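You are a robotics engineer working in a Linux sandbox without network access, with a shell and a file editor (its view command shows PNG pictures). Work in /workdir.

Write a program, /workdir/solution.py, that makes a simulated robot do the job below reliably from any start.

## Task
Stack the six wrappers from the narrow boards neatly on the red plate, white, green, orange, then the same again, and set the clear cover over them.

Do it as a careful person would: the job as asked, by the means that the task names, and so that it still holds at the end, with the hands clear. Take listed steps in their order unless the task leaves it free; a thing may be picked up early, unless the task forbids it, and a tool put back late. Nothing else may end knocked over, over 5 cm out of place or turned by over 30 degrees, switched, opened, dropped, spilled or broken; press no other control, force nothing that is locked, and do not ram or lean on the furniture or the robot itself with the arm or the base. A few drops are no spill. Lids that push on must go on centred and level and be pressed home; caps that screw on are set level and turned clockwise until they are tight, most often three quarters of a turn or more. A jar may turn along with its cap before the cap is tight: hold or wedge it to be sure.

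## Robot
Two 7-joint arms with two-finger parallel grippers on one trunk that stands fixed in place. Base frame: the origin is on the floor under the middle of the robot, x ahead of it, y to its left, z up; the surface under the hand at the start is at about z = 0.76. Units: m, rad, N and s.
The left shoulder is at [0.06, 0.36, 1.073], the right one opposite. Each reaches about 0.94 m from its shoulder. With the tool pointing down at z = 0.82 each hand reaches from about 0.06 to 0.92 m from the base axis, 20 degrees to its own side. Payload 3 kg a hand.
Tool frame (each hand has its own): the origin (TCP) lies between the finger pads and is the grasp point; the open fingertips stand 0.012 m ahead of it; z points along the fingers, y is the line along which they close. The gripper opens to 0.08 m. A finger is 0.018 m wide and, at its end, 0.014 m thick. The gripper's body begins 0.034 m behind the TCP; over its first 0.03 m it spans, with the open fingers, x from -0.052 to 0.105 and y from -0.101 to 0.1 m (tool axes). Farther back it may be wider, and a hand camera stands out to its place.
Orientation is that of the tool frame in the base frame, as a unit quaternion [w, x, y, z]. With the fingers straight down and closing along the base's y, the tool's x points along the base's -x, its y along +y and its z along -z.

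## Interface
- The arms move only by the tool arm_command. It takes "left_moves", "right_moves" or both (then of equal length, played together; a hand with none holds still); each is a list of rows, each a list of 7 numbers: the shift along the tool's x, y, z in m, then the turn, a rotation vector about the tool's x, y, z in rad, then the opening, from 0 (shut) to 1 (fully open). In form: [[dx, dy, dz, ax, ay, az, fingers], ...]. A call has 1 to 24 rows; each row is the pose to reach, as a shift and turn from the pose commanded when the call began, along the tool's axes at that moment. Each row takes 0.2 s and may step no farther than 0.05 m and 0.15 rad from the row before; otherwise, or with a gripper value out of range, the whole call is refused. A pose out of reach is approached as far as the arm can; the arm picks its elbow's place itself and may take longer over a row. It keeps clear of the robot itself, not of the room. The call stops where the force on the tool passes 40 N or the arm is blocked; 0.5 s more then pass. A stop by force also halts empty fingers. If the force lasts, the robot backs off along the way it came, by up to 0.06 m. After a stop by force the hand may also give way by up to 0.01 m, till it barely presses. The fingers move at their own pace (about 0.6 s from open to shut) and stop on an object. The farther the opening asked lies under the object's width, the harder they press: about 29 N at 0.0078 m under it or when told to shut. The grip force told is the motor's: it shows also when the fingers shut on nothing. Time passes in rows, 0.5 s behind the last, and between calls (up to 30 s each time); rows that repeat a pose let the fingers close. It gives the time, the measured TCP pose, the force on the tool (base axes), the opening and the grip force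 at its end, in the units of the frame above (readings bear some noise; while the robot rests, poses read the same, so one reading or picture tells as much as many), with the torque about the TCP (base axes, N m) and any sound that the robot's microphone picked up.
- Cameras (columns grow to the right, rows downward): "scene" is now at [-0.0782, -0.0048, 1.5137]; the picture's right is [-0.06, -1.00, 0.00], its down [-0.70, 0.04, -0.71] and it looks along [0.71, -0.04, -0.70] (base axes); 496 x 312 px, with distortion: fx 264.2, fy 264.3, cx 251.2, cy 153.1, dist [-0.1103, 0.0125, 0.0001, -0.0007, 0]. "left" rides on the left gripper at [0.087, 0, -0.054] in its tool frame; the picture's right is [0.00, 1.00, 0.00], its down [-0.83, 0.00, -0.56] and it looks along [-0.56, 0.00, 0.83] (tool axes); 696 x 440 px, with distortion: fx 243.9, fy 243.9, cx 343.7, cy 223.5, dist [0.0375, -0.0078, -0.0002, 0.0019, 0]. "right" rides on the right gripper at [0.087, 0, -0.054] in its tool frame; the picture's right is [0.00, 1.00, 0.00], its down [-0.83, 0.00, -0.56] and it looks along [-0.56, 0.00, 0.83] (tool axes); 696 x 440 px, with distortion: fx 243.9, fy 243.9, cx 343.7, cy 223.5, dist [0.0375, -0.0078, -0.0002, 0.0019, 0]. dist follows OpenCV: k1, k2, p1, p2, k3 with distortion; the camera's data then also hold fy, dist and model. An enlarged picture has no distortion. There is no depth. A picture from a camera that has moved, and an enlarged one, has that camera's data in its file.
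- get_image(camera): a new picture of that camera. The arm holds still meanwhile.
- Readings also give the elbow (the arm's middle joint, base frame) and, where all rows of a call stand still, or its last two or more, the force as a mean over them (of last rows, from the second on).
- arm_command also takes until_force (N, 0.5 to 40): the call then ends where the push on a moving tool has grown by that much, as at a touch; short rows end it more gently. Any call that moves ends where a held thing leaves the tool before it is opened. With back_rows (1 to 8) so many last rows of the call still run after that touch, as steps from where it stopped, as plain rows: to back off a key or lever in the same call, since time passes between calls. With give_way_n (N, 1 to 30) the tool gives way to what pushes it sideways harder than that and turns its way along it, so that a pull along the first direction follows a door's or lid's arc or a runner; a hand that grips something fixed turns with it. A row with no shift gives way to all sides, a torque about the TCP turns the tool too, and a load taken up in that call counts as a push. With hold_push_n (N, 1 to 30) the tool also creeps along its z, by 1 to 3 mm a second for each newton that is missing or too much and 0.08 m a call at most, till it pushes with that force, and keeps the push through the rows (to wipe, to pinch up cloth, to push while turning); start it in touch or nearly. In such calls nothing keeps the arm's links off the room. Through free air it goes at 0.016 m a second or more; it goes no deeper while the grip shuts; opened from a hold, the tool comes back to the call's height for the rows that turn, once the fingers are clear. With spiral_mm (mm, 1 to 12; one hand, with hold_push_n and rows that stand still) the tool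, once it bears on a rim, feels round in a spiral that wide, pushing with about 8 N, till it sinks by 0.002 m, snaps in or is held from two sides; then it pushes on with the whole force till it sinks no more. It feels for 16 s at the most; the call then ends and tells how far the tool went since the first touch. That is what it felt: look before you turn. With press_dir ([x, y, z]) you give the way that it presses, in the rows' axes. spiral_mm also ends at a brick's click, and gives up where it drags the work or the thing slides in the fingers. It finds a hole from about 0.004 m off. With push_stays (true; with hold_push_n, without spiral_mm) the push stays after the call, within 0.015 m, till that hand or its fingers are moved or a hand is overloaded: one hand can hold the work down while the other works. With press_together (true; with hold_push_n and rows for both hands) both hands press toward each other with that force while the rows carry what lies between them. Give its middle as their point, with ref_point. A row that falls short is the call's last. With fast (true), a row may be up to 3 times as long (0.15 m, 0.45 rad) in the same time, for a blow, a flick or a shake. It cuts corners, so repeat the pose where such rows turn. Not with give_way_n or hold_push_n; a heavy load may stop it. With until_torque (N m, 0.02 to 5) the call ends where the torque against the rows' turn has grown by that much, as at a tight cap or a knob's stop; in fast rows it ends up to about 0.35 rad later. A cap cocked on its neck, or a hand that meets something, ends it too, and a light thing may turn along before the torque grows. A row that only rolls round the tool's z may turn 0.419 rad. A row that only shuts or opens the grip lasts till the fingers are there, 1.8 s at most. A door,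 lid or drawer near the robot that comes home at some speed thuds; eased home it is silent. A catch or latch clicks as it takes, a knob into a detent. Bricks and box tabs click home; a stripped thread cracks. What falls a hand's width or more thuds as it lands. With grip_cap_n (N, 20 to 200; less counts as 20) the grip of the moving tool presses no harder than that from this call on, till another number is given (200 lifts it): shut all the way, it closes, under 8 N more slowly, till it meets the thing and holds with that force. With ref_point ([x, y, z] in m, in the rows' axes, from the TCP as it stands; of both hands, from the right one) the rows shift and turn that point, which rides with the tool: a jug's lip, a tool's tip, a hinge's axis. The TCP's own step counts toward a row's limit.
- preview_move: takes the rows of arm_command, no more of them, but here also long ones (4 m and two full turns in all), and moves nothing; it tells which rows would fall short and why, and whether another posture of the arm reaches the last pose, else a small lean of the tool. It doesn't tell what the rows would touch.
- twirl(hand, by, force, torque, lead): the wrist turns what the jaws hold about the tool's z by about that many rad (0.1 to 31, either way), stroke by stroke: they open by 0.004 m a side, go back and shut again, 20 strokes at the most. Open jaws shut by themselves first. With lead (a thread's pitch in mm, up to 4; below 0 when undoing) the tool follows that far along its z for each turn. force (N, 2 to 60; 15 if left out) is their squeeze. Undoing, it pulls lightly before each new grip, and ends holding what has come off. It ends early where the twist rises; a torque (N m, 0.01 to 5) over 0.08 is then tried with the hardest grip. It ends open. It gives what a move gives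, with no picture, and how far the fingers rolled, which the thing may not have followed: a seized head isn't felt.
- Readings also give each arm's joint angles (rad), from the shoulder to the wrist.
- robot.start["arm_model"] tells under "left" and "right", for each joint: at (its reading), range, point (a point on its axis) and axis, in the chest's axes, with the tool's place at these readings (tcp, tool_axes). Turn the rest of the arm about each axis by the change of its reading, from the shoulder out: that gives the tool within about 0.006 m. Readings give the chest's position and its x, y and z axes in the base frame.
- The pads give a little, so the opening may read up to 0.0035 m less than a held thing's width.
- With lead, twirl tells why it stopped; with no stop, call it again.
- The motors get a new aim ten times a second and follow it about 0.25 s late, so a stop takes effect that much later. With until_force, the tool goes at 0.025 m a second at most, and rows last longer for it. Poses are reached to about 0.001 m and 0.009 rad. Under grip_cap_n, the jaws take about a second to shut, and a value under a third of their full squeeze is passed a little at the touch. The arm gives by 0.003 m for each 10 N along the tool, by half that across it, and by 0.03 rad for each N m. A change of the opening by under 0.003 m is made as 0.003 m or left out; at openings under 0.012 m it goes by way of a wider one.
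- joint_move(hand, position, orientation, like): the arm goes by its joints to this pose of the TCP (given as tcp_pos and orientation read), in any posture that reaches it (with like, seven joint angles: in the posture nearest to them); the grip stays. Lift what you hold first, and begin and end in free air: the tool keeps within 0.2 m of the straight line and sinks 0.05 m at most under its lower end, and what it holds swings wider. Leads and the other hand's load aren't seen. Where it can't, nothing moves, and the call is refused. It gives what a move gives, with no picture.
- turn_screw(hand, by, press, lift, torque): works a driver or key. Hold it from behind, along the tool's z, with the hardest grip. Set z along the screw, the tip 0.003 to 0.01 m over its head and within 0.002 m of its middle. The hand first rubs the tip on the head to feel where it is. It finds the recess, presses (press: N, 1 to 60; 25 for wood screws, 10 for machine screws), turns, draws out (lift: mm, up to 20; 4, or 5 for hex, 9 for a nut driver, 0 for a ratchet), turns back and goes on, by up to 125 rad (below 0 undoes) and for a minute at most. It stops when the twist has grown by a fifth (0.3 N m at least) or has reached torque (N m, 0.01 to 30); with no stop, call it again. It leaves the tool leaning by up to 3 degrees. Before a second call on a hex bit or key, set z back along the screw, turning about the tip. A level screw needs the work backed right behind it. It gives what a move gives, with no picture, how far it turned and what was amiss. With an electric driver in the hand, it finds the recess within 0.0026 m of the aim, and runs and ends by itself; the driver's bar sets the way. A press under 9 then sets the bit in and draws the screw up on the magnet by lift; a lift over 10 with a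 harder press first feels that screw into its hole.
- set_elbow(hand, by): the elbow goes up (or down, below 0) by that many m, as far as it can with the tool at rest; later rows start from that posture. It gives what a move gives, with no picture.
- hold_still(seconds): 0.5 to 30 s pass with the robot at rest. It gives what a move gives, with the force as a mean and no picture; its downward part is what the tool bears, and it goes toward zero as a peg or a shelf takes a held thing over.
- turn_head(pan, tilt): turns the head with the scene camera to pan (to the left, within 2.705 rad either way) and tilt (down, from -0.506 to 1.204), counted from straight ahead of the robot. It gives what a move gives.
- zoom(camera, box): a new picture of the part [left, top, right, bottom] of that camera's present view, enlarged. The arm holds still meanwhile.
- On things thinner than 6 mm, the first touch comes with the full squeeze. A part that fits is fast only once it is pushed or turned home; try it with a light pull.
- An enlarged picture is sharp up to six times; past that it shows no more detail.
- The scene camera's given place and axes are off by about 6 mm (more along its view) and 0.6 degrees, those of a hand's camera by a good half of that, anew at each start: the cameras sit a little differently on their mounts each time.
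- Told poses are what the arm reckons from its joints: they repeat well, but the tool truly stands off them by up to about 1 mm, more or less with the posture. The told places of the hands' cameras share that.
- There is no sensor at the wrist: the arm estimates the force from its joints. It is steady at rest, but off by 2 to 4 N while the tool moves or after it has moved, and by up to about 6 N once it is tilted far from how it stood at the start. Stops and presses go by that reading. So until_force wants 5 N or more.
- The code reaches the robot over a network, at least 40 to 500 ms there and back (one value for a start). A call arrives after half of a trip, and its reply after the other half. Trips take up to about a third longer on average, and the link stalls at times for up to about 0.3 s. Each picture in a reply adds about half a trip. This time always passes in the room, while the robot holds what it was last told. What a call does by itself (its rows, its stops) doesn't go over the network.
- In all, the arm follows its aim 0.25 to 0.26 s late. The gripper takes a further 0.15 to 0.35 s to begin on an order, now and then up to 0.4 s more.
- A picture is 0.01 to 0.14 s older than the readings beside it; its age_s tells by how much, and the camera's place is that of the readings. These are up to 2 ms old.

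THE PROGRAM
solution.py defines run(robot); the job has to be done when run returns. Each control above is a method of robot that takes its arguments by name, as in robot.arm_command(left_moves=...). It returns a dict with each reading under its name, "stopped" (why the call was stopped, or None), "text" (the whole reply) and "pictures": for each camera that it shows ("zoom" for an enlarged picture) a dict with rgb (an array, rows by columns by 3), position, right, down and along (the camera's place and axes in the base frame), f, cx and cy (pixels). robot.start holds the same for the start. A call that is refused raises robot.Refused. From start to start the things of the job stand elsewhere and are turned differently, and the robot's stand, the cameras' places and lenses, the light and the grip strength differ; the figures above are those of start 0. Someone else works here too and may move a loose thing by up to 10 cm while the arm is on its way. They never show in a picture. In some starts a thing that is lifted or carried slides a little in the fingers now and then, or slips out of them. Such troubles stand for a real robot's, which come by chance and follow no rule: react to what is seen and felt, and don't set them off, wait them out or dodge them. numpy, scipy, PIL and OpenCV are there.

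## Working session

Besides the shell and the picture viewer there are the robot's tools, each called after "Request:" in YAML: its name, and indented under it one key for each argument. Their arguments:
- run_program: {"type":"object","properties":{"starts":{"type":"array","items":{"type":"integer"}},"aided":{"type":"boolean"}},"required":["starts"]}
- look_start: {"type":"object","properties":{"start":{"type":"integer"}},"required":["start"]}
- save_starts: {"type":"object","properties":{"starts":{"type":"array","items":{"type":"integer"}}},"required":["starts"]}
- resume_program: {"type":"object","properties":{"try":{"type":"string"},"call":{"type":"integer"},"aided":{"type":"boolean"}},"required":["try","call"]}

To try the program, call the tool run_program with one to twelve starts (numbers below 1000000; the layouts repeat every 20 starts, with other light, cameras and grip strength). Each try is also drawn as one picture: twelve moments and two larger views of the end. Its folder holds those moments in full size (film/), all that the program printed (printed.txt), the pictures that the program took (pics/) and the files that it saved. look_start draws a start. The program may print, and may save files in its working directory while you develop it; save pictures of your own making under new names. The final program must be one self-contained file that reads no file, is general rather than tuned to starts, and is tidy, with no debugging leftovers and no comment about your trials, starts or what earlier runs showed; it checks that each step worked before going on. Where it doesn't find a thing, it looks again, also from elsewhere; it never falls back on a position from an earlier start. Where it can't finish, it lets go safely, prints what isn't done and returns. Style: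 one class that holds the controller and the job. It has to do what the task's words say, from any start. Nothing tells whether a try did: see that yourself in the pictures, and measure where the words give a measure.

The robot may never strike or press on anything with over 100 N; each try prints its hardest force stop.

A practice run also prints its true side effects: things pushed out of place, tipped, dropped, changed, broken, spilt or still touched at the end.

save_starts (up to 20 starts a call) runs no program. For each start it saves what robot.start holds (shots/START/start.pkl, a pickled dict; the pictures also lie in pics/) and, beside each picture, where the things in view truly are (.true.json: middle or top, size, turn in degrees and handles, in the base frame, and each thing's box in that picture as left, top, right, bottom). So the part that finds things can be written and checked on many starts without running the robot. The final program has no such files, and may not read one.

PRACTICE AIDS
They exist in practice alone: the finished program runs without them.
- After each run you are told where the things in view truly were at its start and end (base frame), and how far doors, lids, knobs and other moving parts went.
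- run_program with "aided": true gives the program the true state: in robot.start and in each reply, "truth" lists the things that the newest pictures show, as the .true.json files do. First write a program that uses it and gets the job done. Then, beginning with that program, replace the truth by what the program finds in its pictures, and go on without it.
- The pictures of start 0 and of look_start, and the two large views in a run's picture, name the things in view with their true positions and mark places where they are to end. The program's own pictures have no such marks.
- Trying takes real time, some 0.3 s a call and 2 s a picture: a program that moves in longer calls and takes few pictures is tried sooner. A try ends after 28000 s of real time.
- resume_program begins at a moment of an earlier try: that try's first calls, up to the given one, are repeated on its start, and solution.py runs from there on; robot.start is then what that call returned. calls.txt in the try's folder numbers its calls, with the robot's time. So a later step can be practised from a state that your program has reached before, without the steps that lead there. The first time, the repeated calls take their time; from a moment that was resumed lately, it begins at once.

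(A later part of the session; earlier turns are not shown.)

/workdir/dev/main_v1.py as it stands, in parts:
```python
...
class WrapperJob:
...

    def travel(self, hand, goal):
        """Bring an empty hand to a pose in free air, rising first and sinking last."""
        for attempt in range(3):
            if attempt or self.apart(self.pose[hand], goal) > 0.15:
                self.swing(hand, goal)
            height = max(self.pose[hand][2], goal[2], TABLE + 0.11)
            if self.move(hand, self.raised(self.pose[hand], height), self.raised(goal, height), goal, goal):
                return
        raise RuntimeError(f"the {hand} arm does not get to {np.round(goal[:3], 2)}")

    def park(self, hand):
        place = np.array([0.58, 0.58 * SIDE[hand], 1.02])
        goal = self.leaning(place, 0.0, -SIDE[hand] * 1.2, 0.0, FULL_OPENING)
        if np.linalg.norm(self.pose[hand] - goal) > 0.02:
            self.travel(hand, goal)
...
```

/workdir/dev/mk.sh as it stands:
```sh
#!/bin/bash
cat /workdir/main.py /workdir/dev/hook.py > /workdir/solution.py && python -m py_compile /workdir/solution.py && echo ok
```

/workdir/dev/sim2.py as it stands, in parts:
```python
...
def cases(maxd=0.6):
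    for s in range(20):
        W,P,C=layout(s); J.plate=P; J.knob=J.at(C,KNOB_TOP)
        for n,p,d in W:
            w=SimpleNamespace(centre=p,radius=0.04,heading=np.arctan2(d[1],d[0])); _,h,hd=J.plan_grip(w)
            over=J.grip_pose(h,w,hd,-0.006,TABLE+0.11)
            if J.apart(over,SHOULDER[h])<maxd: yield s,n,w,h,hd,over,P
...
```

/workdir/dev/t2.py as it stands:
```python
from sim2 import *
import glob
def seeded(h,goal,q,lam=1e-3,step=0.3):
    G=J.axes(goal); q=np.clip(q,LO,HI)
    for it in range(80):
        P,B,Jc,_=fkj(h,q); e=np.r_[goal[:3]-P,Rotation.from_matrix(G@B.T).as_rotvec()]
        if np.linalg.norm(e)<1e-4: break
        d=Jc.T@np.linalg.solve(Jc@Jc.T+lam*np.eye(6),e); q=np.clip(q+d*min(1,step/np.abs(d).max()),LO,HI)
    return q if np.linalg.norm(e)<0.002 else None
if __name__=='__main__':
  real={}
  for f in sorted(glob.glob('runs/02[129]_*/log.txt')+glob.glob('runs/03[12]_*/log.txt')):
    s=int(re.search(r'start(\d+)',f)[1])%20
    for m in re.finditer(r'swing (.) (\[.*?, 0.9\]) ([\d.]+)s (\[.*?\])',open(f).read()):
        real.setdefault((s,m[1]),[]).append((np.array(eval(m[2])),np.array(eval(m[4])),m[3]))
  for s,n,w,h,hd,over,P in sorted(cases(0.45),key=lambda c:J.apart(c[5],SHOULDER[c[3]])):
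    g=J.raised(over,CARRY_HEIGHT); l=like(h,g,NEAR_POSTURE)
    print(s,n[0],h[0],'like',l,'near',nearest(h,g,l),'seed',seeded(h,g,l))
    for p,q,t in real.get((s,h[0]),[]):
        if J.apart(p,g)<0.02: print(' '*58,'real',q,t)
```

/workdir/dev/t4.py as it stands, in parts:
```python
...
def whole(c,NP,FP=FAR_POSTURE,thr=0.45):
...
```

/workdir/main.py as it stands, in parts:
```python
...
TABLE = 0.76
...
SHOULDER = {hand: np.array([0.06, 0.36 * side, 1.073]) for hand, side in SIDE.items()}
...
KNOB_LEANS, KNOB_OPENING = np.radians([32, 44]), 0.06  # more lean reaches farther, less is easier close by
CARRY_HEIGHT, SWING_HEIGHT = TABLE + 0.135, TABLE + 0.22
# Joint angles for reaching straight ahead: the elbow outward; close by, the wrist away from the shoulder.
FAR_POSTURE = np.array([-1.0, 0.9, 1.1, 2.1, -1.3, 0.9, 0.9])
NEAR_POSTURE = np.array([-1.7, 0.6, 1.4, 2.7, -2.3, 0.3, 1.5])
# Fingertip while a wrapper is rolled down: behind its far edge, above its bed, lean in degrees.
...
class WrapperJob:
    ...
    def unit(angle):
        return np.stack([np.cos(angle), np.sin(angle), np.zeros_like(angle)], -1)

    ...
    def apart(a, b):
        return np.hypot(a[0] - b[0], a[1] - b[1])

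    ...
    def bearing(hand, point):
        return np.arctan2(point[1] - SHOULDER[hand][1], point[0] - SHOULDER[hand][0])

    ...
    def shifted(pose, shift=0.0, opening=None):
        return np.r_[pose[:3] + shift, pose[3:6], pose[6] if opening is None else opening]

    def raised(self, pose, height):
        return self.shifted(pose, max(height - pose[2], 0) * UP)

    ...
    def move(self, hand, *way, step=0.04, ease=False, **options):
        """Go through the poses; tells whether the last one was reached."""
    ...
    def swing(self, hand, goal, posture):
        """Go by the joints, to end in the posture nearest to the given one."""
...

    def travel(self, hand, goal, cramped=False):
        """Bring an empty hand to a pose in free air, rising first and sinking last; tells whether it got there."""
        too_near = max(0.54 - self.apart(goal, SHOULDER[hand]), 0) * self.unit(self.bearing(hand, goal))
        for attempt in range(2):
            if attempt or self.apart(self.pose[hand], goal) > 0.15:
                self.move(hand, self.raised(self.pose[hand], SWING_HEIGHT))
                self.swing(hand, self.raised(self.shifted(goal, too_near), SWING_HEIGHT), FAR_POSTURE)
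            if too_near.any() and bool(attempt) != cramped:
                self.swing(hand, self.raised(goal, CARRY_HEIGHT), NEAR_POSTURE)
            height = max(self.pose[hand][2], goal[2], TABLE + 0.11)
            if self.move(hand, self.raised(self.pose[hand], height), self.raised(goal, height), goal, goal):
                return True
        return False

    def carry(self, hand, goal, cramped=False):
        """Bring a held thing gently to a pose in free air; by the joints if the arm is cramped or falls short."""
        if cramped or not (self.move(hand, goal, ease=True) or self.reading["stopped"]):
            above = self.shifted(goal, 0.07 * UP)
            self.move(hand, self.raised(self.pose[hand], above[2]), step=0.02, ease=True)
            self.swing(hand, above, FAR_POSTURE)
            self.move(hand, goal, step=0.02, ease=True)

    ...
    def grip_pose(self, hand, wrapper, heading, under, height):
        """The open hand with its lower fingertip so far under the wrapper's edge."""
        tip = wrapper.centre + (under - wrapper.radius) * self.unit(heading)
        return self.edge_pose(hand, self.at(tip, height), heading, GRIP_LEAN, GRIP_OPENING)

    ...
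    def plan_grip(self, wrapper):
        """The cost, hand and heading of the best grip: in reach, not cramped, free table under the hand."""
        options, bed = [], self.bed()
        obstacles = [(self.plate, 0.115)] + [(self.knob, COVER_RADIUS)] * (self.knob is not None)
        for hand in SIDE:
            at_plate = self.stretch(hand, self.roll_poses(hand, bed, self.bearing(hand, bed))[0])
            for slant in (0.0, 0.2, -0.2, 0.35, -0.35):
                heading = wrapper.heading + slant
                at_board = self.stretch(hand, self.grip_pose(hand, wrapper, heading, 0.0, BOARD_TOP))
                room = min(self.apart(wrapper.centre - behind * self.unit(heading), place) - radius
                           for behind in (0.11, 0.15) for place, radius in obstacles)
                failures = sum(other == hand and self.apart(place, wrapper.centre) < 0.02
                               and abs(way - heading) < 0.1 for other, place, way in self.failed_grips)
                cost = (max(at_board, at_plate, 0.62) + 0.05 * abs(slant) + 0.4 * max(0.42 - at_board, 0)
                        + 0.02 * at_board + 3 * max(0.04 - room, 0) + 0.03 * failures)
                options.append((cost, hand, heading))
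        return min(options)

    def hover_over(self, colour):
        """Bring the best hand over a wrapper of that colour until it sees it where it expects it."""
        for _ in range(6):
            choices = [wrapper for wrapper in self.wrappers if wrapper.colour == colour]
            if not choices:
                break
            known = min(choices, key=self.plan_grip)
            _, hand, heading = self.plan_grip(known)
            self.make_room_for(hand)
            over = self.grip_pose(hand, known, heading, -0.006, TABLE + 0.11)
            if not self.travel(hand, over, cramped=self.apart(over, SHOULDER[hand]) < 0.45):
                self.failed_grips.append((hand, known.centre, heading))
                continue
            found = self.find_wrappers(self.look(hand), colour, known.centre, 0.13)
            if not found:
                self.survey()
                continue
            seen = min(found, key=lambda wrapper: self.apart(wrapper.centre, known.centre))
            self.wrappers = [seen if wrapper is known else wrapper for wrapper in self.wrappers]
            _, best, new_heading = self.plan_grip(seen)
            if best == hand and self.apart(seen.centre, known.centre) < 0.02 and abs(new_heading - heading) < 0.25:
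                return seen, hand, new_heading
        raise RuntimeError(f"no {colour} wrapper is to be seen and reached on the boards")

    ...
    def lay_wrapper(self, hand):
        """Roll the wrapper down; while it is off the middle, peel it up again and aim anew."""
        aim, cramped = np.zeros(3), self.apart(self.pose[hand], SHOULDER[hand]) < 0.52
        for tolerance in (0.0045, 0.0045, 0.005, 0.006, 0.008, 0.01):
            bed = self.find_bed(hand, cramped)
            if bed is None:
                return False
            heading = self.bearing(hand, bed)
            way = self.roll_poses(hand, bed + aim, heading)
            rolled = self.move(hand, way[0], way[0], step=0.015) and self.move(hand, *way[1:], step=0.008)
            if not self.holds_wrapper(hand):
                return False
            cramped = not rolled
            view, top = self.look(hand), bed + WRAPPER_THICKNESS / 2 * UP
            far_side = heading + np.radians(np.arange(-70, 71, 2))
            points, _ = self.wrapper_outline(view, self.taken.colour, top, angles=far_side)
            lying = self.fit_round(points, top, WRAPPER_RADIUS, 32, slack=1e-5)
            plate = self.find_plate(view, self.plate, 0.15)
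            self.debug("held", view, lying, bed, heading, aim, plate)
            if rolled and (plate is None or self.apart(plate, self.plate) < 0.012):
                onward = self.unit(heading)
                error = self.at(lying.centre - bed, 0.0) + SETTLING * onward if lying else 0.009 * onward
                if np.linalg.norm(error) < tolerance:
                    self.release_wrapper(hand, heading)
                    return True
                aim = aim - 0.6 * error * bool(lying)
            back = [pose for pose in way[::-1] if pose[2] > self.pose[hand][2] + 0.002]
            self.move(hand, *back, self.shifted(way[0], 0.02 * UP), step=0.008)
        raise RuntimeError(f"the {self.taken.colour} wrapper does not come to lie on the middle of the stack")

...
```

```bash
cd /workdir && python - <<'EOF'
s=open('main.py').read()
s=s.replace("0.4 * max(0.42 - at_board, 0)","0.6 * max(0.35 - at_board, 0)")
open('main.py','w').write(s)
EOF
cat > dev/t5.py <<'EOF'
from t4 import *
C=sorted(cases(0.5),key=lambda c:J.apart(c[5],SHOULDER[c[3]]))
def show(NP,thr):
  for c in C:
    s,n,w,h,hd,over,P=c; r=whole(c,NP,thr=thr)
    if r is None: print(s,n,h,'no ik'); continue
    qh,ql,q,L=r; m=np.minimum(L-LO,HI-L)
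    print('%2d %s %s d%.2f y%5.2f rel%5.2f'%(s,n[0],h[0],J.apart(over,SHOULDER[h]),over[1],hd-J.bearing(h,over)),qh,'min q2 %.2f margin %.2f j%d'%(L[:,1].min(),m.min(),m.min(0).argmin()+1),q)
if __name__=='__main__':
  print('FAR only'); show(NEAR_POSTURE,0)
  for NP in ([-1.9,0.8,1.4,2.7,-2.1,0.4,1.3],[-1.9,0.9,1.4,2.7,-1.9,0.5,1.1]):
    print(NP); show(np.array(NP),0.45)
EOF
cd dev && python t5.py
```

```text
FAR only
14 o r d0.37 y-0.38 rel 0.12 [-2.1   0.73  1.58  2.87 -2.09  0.41 -0.28] min q2 0.63 margin 0.07 j4 [-1.01  0.86  1.12  2.58 -2.04  0.59 -0.19]
 4 o r d0.38 y-0.41 rel 0.06 [-2.08  0.68  1.57  2.82 -2.08  0.41 -0.18] min q2 0.60 margin 0.12 j4 [-1.02  0.85  1.09  2.52 -2.    0.57 -0.21]
14 g r d0.39 y-0.49 rel 0.39 [-2.24  0.78  1.42  2.77 -1.93  0.3  -0.74] min q2 0.73 margin 0.16 j4 [-1.07  0.95  1.15  2.59 -2.05  0.67 -0.25]
 4 g r d0.40 y-0.51 rel 0.33 [-2.25  0.76  1.42  2.74 -1.96  0.32 -0.61] min q2 0.70 margin 0.19 j4 [-1.08  0.94  1.13  2.54 -2.01  0.65 -0.26]
10 g r d0.41 y-0.46 rel 0.04 [-2.06  0.63  1.5   2.73 -2.05  0.4  -0.13] min q2 0.57 margin 0.22 j4 [-0.9   0.85  1.08  2.5  -1.99  0.56 -0.22]
10 o r d0.42 y-0.36 rel-0.21 [-1.76  0.48  1.56  2.71 -1.99  0.44  0.19] min q2 0.39 margin 0.25 j4 [-0.85  0.79  1.03  2.5  -1.98  0.5  -0.18]
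10 w r d0.43 y-0.56 rel 0.29 [-2.25  0.73  1.38  2.67 -1.95  0.32 -0.54] min q2 0.66 margin 0.26 j1 [-0.95  0.92  1.12  2.51 -2.    0.63 -0.26]
 2 o r d0.44 y-0.53 rel 0.54 [-2.11  0.78  1.3   2.63 -1.67  0.23 -1.08] min q2 0.75 margin 0.32 j4 [-1.12  1.    1.08  2.29 -1.86  0.64 -0.39]
14 w r d0.44 y-0.59 rel 0.61 [-2.27  0.8   1.29  2.64 -1.57  0.24 -1.26] min q2 0.72 margin 0.31 j1 [-1.06  0.94  1.15  2.59 -2.05  0.66 -0.24]
 4 w r d0.45 y-0.62 rel 0.55 [-2.3   0.78  1.28  2.62 -1.65  0.24 -1.11] min q2 0.72 margin 0.26 j1 [-1.08  0.95  1.14  2.54 -2.01  0.66 -0.26]
17 o r d0.46 y-0.48 rel 0.66 [-1.94  0.84  1.28  2.6  -1.47  0.27 -1.4 ] min q2 0.72 margin 0.38 j4 [-1.03  0.92  1.05  2.35 -1.88  0.59 -0.33]
11 o r d0.47 y-0.49 rel 0.44 [-1.9   0.76  1.27  2.56 -1.75  0.25 -0.88] min q2 0.73 margin 0.39 j4 [-1.2   0.92  1.09  2.45 -1.96  0.61 -0.28]
11 g r d0.47 y-0.10 rel-0.40 [-0.88  0.4   1.36  2.58 -1.82  0.49  0.3 ] min q2 0.35 margin 0.40 j4 [-1.    0.7   0.91  2.42 -1.93  0.39 -0.15]
 2 g r d0.47 y-0.13 rel-0.39 [-0.94  0.41  1.35  2.57 -1.82  0.49  0.28] min q2 0.35 margin 0.42 j4 [-0.93  0.79  0.88  2.27 -1.78  0.42 -0.31]
14 g l d0.48 y 0.05 rel 0.82 [-0.58  0.34  1.32  2.54 -1.53  0.7   0.54] min q2 0.29 margin 0.48 j4 [-0.06  1.05  0.96  1.94 -1.61  0.6  -0.59]
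 9 o r d0.48 y-0.40 rel 0.40 [-1.66  0.76  1.26  2.53 -1.76  0.26 -0.82] min q2 0.72 margin 0.41 j4 [-0.83  1.01  1.04  2.18 -1.78  0.63 -0.45]
 0 w l d0.48 y 0.20 rel 0.63 [-0.98  0.37  1.3   2.53 -1.65  0.61  0.42] min q2 0.30 margin 0.47 j4 [-0.16  1.21  0.99  1.65 -1.52  0.7  -0.77]
16 o r d0.49 y-0.39 rel 0.37 [-1.6   0.75  1.25  2.51 -1.78  0.28 -0.75] min q2 0.70 margin 0.44 j4 [-0.84  0.97  1.05  2.29 -1.85  0.61 -0.38]
 5 o l d0.49 y 0.24 rel 0.19 [-1.19  0.53  1.29  2.51 -1.89  0.45  0.08] min q2 0.43 margin 0.46 j4 [-0.1   1.23  1.01  1.65 -1.54  0.72 -0.77]
 0 g r d0.49 y-0.39 rel-0.07 [-1.52  0.59  1.28  2.5  -1.92  0.42 -0.06] min q2 0.48 margin 0.46 j4 [-0.66  1.03  1.01  2.07 -1.71  0.62 -0.51]
18 w r d0.50 y-0.48 rel-0.09 [-1.7   0.58  1.28  2.5  -1.91  0.42 -0.05] min q2 0.48 margin 0.47 j4 [-0.67  1.04  1.02  2.09 -1.73  0.63 -0.5 ]
 0 w r d0.50 y-0.49 rel 0.14 [-1.76  0.69  1.26  2.48 -1.9   0.35 -0.36] min q2 0.59 margin 0.47 j4 [-0.69  1.07  1.04  2.07 -1.73  0.66 -0.52]
 7 o r d0.50 y-0.36 rel-0.05 [-1.45  0.6   1.27  2.49 -1.92  0.41 -0.09] min q2 0.49 margin 0.47 j4 [-0.85  0.89  1.03  2.35 -1.87  0.55 -0.31]
 7 w l d0.50 y 0.13 rel 0.38 [-0.87  0.47  1.27  2.49 -1.8   0.53  0.23] min q2 0.37 margin 0.49 j4 [-0.08  1.17  0.98  1.74 -1.55  0.68 -0.72]
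[-1.9, 0.8, 1.4, 2.7, -2.1, 0.4, 1.3]
14 o r d0.37 y-0.38 rel 0.12 [-2.1   0.75  1.57  2.87 -2.09  0.43 -0.3 ] min q2 0.70 margin 0.16 j4 [-1.02  0.88  1.12  2.58 -2.05  0.61 -0.2 ]
 4 o r d0.38 y-0.41 rel 0.06 [-2.09  0.75  1.56  2.83 -2.07  0.47 -0.23] min q2 0.70 margin 0.21 j4 [-1.05  0.9   1.11  2.53 -2.01  0.61 -0.24]
14 g r d0.39 y-0.49 rel 0.39 [-2.24  0.77  1.41  2.77 -1.93  0.29 -0.73] min q2 0.74 margin 0.26 j4 [-1.06  0.94  1.15  2.59 -2.05  0.67 -0.24]
 4 g r d0.40 y-0.51 rel 0.33 [-2.26  0.78  1.42  2.74 -1.96  0.34 -0.63] min q2 0.75 margin 0.29 j4 [-1.09  0.96  1.14  2.54 -2.02  0.67 -0.27]
10 g r d0.41 y-0.46 rel 0.04 [-2.09  0.76  1.5   2.75 -2.04  0.5  -0.22] min q2 0.72 margin 0.29 j4 [-0.95  0.93  1.12  2.51 -2.    0.63 -0.26]
10 o r d0.42 y-0.36 rel-0.21 [-1.78  0.7   1.56  2.74 -1.99  0.63  0.07] min q2 0.65 margin 0.29 j4 [-0.93  0.89  1.1   2.51 -1.99  0.6  -0.24]
10 w r d0.43 y-0.56 rel 0.29 [-2.27  0.8   1.39  2.68 -1.94  0.37 -0.58] min q2 0.76 margin 0.32 j4 [-0.98  0.96  1.14  2.52 -2.    0.67 -0.28]
 2 o r d0.44 y-0.53 rel 0.54 [-2.11  0.77  1.29  2.63 -1.67  0.23 -1.08] min q2 0.74 margin 0.40 j4 [-1.12  0.99  1.07  2.29 -1.86  0.64 -0.38]
14 w r d0.44 y-0.59 rel 0.61 [-2.25  0.76  1.28  2.64 -1.55  0.2  -1.26] min q2 0.64 margin 0.32 j4 [-1.04  0.9   1.14  2.59 -2.05  0.63 -0.22]
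 4 w r d0.45 y-0.62 rel 0.55 [-2.3   0.78  1.28  2.62 -1.65  0.24 -1.11] min q2 0.72 margin 0.26 j1 [-1.08  0.95  1.14  2.54 -2.01  0.66 -0.26]
17 o r d0.46 y-0.48 rel 0.66 [-1.94  0.84  1.28  2.6  -1.47  0.27 -1.4 ] min q2 0.72 margin 0.38 j4 [-1.03  0.92  1.05  2.35 -1.88  0.59 -0.33]
11 o r d0.47 y-0.49 rel 0.44 [-1.9   0.76  1.27  2.56 -1.75  0.25 -0.88] min q2 0.73 margin 0.39 j4 [-1.2   0.92  1.09  2.45 -1.96  0.61 -0.28]
11 g r d0.47 y-0.10 rel-0.40 [-0.88  0.4   1.36  2.58 -1.82  0.49  0.3 ] min q2 0.35 margin 0.40 j4 [-1.    0.7   0.91  2.42 -1.93  0.39 -0.15]
 2 g r d0.47 y-0.13 rel-0.39 [-0.94  0.41  1.35  2.57 -1.82  0.49  0.28] min q2 0.35 margin 0.42 j4 [-0.93  0.79  0.88  2.27 -1.78  0.42 -0.31]
14 g l d0.48 y 0.05 rel 0.82 [-0.58  0.34  1.32  2.54 -1.53  0.7   0.54] min q2 0.29 margin 0.48 j4 [-0.06  1.05  0.96  1.94 -1.61  0.6  -0.59]
 9 o r d0.48 y-0.40 rel 0.40 [-1.66  0.76  1.26  2.53 -1.76  0.26 -0.82] min q2 0.72 margin 0.41 j4 [-0.83  1.01  1.04  2.18 -1.78  0.63 -0.45]
 0 w l d0.48 y 0.20 rel 0.63 [-0.98  0.37  1.3   2.53 -1.65  0.61  0.42] min q2 0.30 margin 0.47 j4 [-0.16  1.21  0.99  1.65 -1.52  0.7  -0.77]
16 o r d0.49 y-0.39 rel 0.37 [-1.6   0.75  1.25  2.51 -1.78  0.28 -0.75] min q2 0.70 margin 0.44 j4 [-0.84  0.97  1.05  2.29 -1.85  0.61 -0.38]
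 5 o l d0.49 y 0.24 rel 0.19 [-1.19  0.53  1.29  2.51 -1.89  0.45  0.08] min q2 0.43 margin 0.46 j4 [-0.1   1.23  1.01  1.65 -1.54  0.72 -0.77]
 0 g r d0.49 y-0.39 rel-0.07 [-1.52  0.59  1.28  2.5  -1.92  0.42 -0.06] min q2 0.48 margin 0.46 j4 [-0.66  1.03  1.01  2.07 -1.71  0.62 -0.51]
18 w r d0.50 y-0.48 rel-0.09 [-1.7   0.58  1.28  2.5  -1.91  0.42 -0.05] min q2 0.48 margin 0.47 j4 [-0.67  1.04  1.02  2.09 -1.73  0.63 -0.5 ]
 0 w r d0.50 y-0.49 rel 0.14 [-1.76  0.69  1.26  2.48 -1.9   0.35 -0.36] min q2 0.59 margin 0.47 j4 [-0.69  1.07  1.04  2.07 -1.73  0.66 -0.52]
 7 o r d0.50 y-0.36 rel-0.05 [-1.45  0.6   1.27  2.49 -1.92  0.41 -0.09] min q2 0.49 margin 0.47 j4 [-0.85  0.89  1.03  2.35 -1.87  0.55 -0.31]
 7 w l d0.50 y 0.13 rel 0.38 [-0.87  0.47  1.27  2.49 -1.8   0.53  0.23] min q2 0.37 margin 0.49 j4 [-0.08  1.17  0.98  1.74 -1.55  0.68 -0.72]
[-1.9, 0.9, 1.4, 2.7, -1.9, 0.5, 1.1]
14 o r d0.37 y-0.38 rel 0.12 [-2.11  0.87  1.55  2.89 -2.07  0.53 -0.39] min q2 0.85 margin 0.14 j4 [-1.08  0.97  1.16  2.6  -2.05  0.69 -0.26]
 4 o r d0.38 y-0.41 rel 0.06 [-2.1   0.87  1.54  2.85 -2.06  0.57 -0.31] min q2 0.84 margin 0.19 j4 [-1.11  0.99  1.15  2.54 -2.02  0.69 -0.28]
14 g r d0.39 y-0.49 rel 0.39 [-2.28  0.93  1.43  2.79 -1.92  0.44 -0.83] min q2 0.93 margin 0.24 j4 [-1.13  1.06  1.19  2.61 -2.06  0.77 -0.31]
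 4 g r d0.40 y-0.51 rel 0.33 [-2.3   0.94  1.43  2.77 -1.95  0.48 -0.73] min q2 0.93 margin 0.27 j4 [-1.15  1.07  1.18  2.55 -2.03  0.76 -0.32]
10 g r d0.41 y-0.46 rel 0.04 [-2.1   0.88  1.5   2.76 -2.03  0.61 -0.29] min q2 0.85 margin 0.27 j4 [-1.    1.01  1.16  2.52 -2.01  0.71 -0.3 ]
10 o r d0.42 y-0.36 rel-0.21 [-1.79  0.81  1.56  2.75 -2.    0.72  0.02] min q2 0.78 margin 0.28 j4 [-0.98  0.96  1.14  2.52 -2.    0.67 -0.28]
10 w r d0.43 y-0.56 rel 0.29 [-2.31  0.95  1.41  2.7  -1.94  0.51 -0.67] min q2 0.93 margin 0.30 j4 [-1.04  1.07  1.18  2.53 -2.02  0.76 -0.33]
 2 o r d0.44 y-0.53 rel 0.54 [-2.18  0.97  1.35  2.65 -1.72  0.41 -1.13] min q2 0.96 margin 0.39 j4 [-1.19  1.13  1.15  2.3  -1.91  0.77 -0.43]
14 w r d0.44 y-0.59 rel 0.61 [-2.33  0.97  1.34  2.64 -1.64  0.4  -1.27] min q2 0.93 margin 0.29 j4 [-1.13  1.06  1.19  2.61 -2.07  0.77 -0.31]
 4 w r d0.45 y-0.62 rel 0.55 [-2.3   0.78  1.28  2.62 -1.65  0.24 -1.11] min q2 0.72 margin 0.26 j1 [-1.08  0.95  1.14  2.54 -2.01  0.66 -0.26]
17 o r d0.46 y-0.48 rel 0.66 [-1.94  0.84  1.28  2.6  -1.47  0.27 -1.4 ] min q2 0.72 margin 0.38 j4 [-1.03  0.92  1.05  2.35 -1.88  0.59 -0.33]
11 o r d0.47 y-0.49 rel 0.44 [-1.9   0.76  1.27  2.56 -1.75  0.25 -0.88] min q2 0.73 margin 0.39 j4 [-1.2   0.92  1.09  2.45 -1.96  0.61 -0.28]
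11 g r d0.47 y-0.10 rel-0.40 [-0.88  0.4   1.36  2.58 -1.82  0.49  0.3 ] min q2 0.35 margin 0.40 j4 [-1.    0.7   0.91  2.42 -1.93  0.39 -0.15]
 2 g r d0.47 y-0.13 rel-0.39 [-0.94  0.41  1.35  2.57 -1.82  0.49  0.28] min q2 0.35 margin 0.42 j4 [-0.93  0.79  0.88  2.27 -1.78  0.42 -0.31]
14 g l d0.48 y 0.05 rel 0.82 [-0.58  0.34  1.32  2.54 -1.53  0.7   0.54] min q2 0.29 margin 0.48 j4 [-0.06  1.05  0.96  1.94 -1.61  0.6  -0.59]
 9 o r d0.48 y-0.40 rel 0.40 [-1.66  0.76  1.26  2.53 -1.76  0.26 -0.82] min q2 0.72 margin 0.41 j4 [-0.83  1.01  1.04  2.18 -1.78  0.63 -0.45]
 0 w l d0.48 y 0.20 rel 0.63 [-0.98  0.37  1.3   2.53 -1.65  0.61  0.42] min q2 0.30 margin 0.47 j4 [-0.16  1.21  0.99  1.65 -1.52  0.7  -0.77]
16 o r d0.49 y-0.39 rel 0.37 [-1.6   0.75  1.25  2.51 -1.78  0.28 -0.75] min q2 0.70 margin 0.44 j4 [-0.84  0.97  1.05  2.29 -1.85  0.61 -0.38]
 5 o l d0.49 y 0.24 rel 0.19 [-1.19  0.53  1.29  2.51 -1.89  0.45  0.08] min q2 0.43 margin 0.46 j4 [-0.1   1.23  1.01  1.65 -1.54  0.72 -0.77]
 0 g r d0.49 y-0.39 rel-0.07 [-1.52  0.59  1.28  2.5  -1.92  0.42 -0.06] min q2 0.48 margin 0.46 j4 [-0.66  1.03  1.01  2.07 -1.71  0.62 -0.51]
18 w r d0.50 y-0.48 rel-0.09 [-1.7   0.58  1.28  2.5  -1.91  0.42 -0.05] min q2 0.48 margin 0.47 j4 [-0.67  1.04  1.02  2.09 -1.73  0.63 -0.5 ]
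 0 w r d0.50 y-0.49 rel 0.14 [-1.76  0.69  1.26  2.48 -1.9   0.35 -0.36] min q2 0.59 margin 0.47 j4 [-0.69  1.07  1.04  2.07 -1.73  0.66 -0.52]
 7 o r d0.50 y-0.36 rel-0.05 [-1.45  0.6   1.27  2.49 -1.92  0.41 -0.09] min q2 0.49 margin 0.47 j4 [-0.85  0.89  1.03  2.35 -1.87  0.55 -0.31]
 7 w l d0.50 y 0.13 rel 0.38 [-0.87  0.47  1.27  2.49 -1.8   0.53  0.23] min q2 0.37 margin 0.49 j4 [-0.08  1.17  0.98  1.74 -1.55  0.68 -0.72]
```

```bash
cd /workdir && python - <<'EOF'
s=open('main.py').read()
old=s[s.index("    def travel(self"):s.index("    def carry(self")]
new='''    def travel(self, hand, goal):
        """Bring an empty hand to a pose in free air, rising first and sinking last; tells whether it got there."""
        too_near = max(0.54 - self.apart(goal, SHOULDER[hand]), 0) * self.unit(self.bearing(hand, goal))
        for attempt in range(2):
            if attempt or self.apart(self.pose[hand], goal) > 0.15:
                self.move(hand, self.raised(self.pose[hand], SWING_HEIGHT))
                self.swing(hand, self.raised(self.shifted(goal, too_near), SWING_HEIGHT), FAR_POSTURE)
            if attempt and too_near.any():
                self.swing(hand, self.raised(goal, CARRY_HEIGHT), NEAR_POSTURE)
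            if self.move(hand, *[self.raised(pose, HOVER_HEIGHT) for pose in (self.pose[hand], goal)], goal, goal):
                return True
        return False

'''
s=s.replace(old,new)
s=s.replace("CARRY_HEIGHT, SWING_HEIGHT = TABLE + 0.135, TABLE + 0.22","HOVER_HEIGHT, CARRY_HEIGHT, SWING_HEIGHT = TABLE + 0.11, TABLE + 0.135, TABLE + 0.22")
s=s.replace("NEAR_POSTURE = np.array([-1.7, 0.6, 1.4, 2.7, -2.3, 0.3, 1.5])","NEAR_POSTURE = np.array([-1.9, 0.8, 1.4, 2.7, -2.1, 0.4, 1.3])")
s=s.replace("over = self.grip_pose(hand, known, heading, -0.006, TABLE + 0.11)\n            if not self.travel(hand, over, cramped=self.apart(over, SHOULDER[hand]) < 0.45):","if not self.travel(hand, self.grip_pose(hand, known, heading, -0.006, HOVER_HEIGHT)):")
s=s.replace("aim, cramped = np.zeros(3), self.apart(self.pose[hand], SHOULDER[hand]) < 0.52","aim, cramped = np.zeros(3), False")
open('main.py','w').write(s)
EOF
grep -n "cramped\|TABLE + 0.11" main.py; dev/mk.sh
```

```text
39:HOVER_HEIGHT, CARRY_HEIGHT, SWING_HEIGHT = TABLE + 0.11, TABLE + 0.135, TABLE + 0.22
191:    def carry(self, hand, goal, cramped=False):
192:        """Bring a held thing gently to a pose in free air; by the joints if the arm is cramped or falls short."""
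193:        if cramped or not (self.move(hand, goal, ease=True) or self.reading["stopped"]):
477:        """The cost, hand and heading of the best grip: in reach, not cramped, free table under the hand."""
548:    def find_bed(self, hand, cramped):
554:            self.carry(hand, self.shifted(over, -0.02 * self.unit(heading)), cramped and not attempt)
563:        aim, cramped = np.zeros(3), False
565:            bed = self.find_bed(hand, cramped)
573:            cramped = not rolled
ok
```

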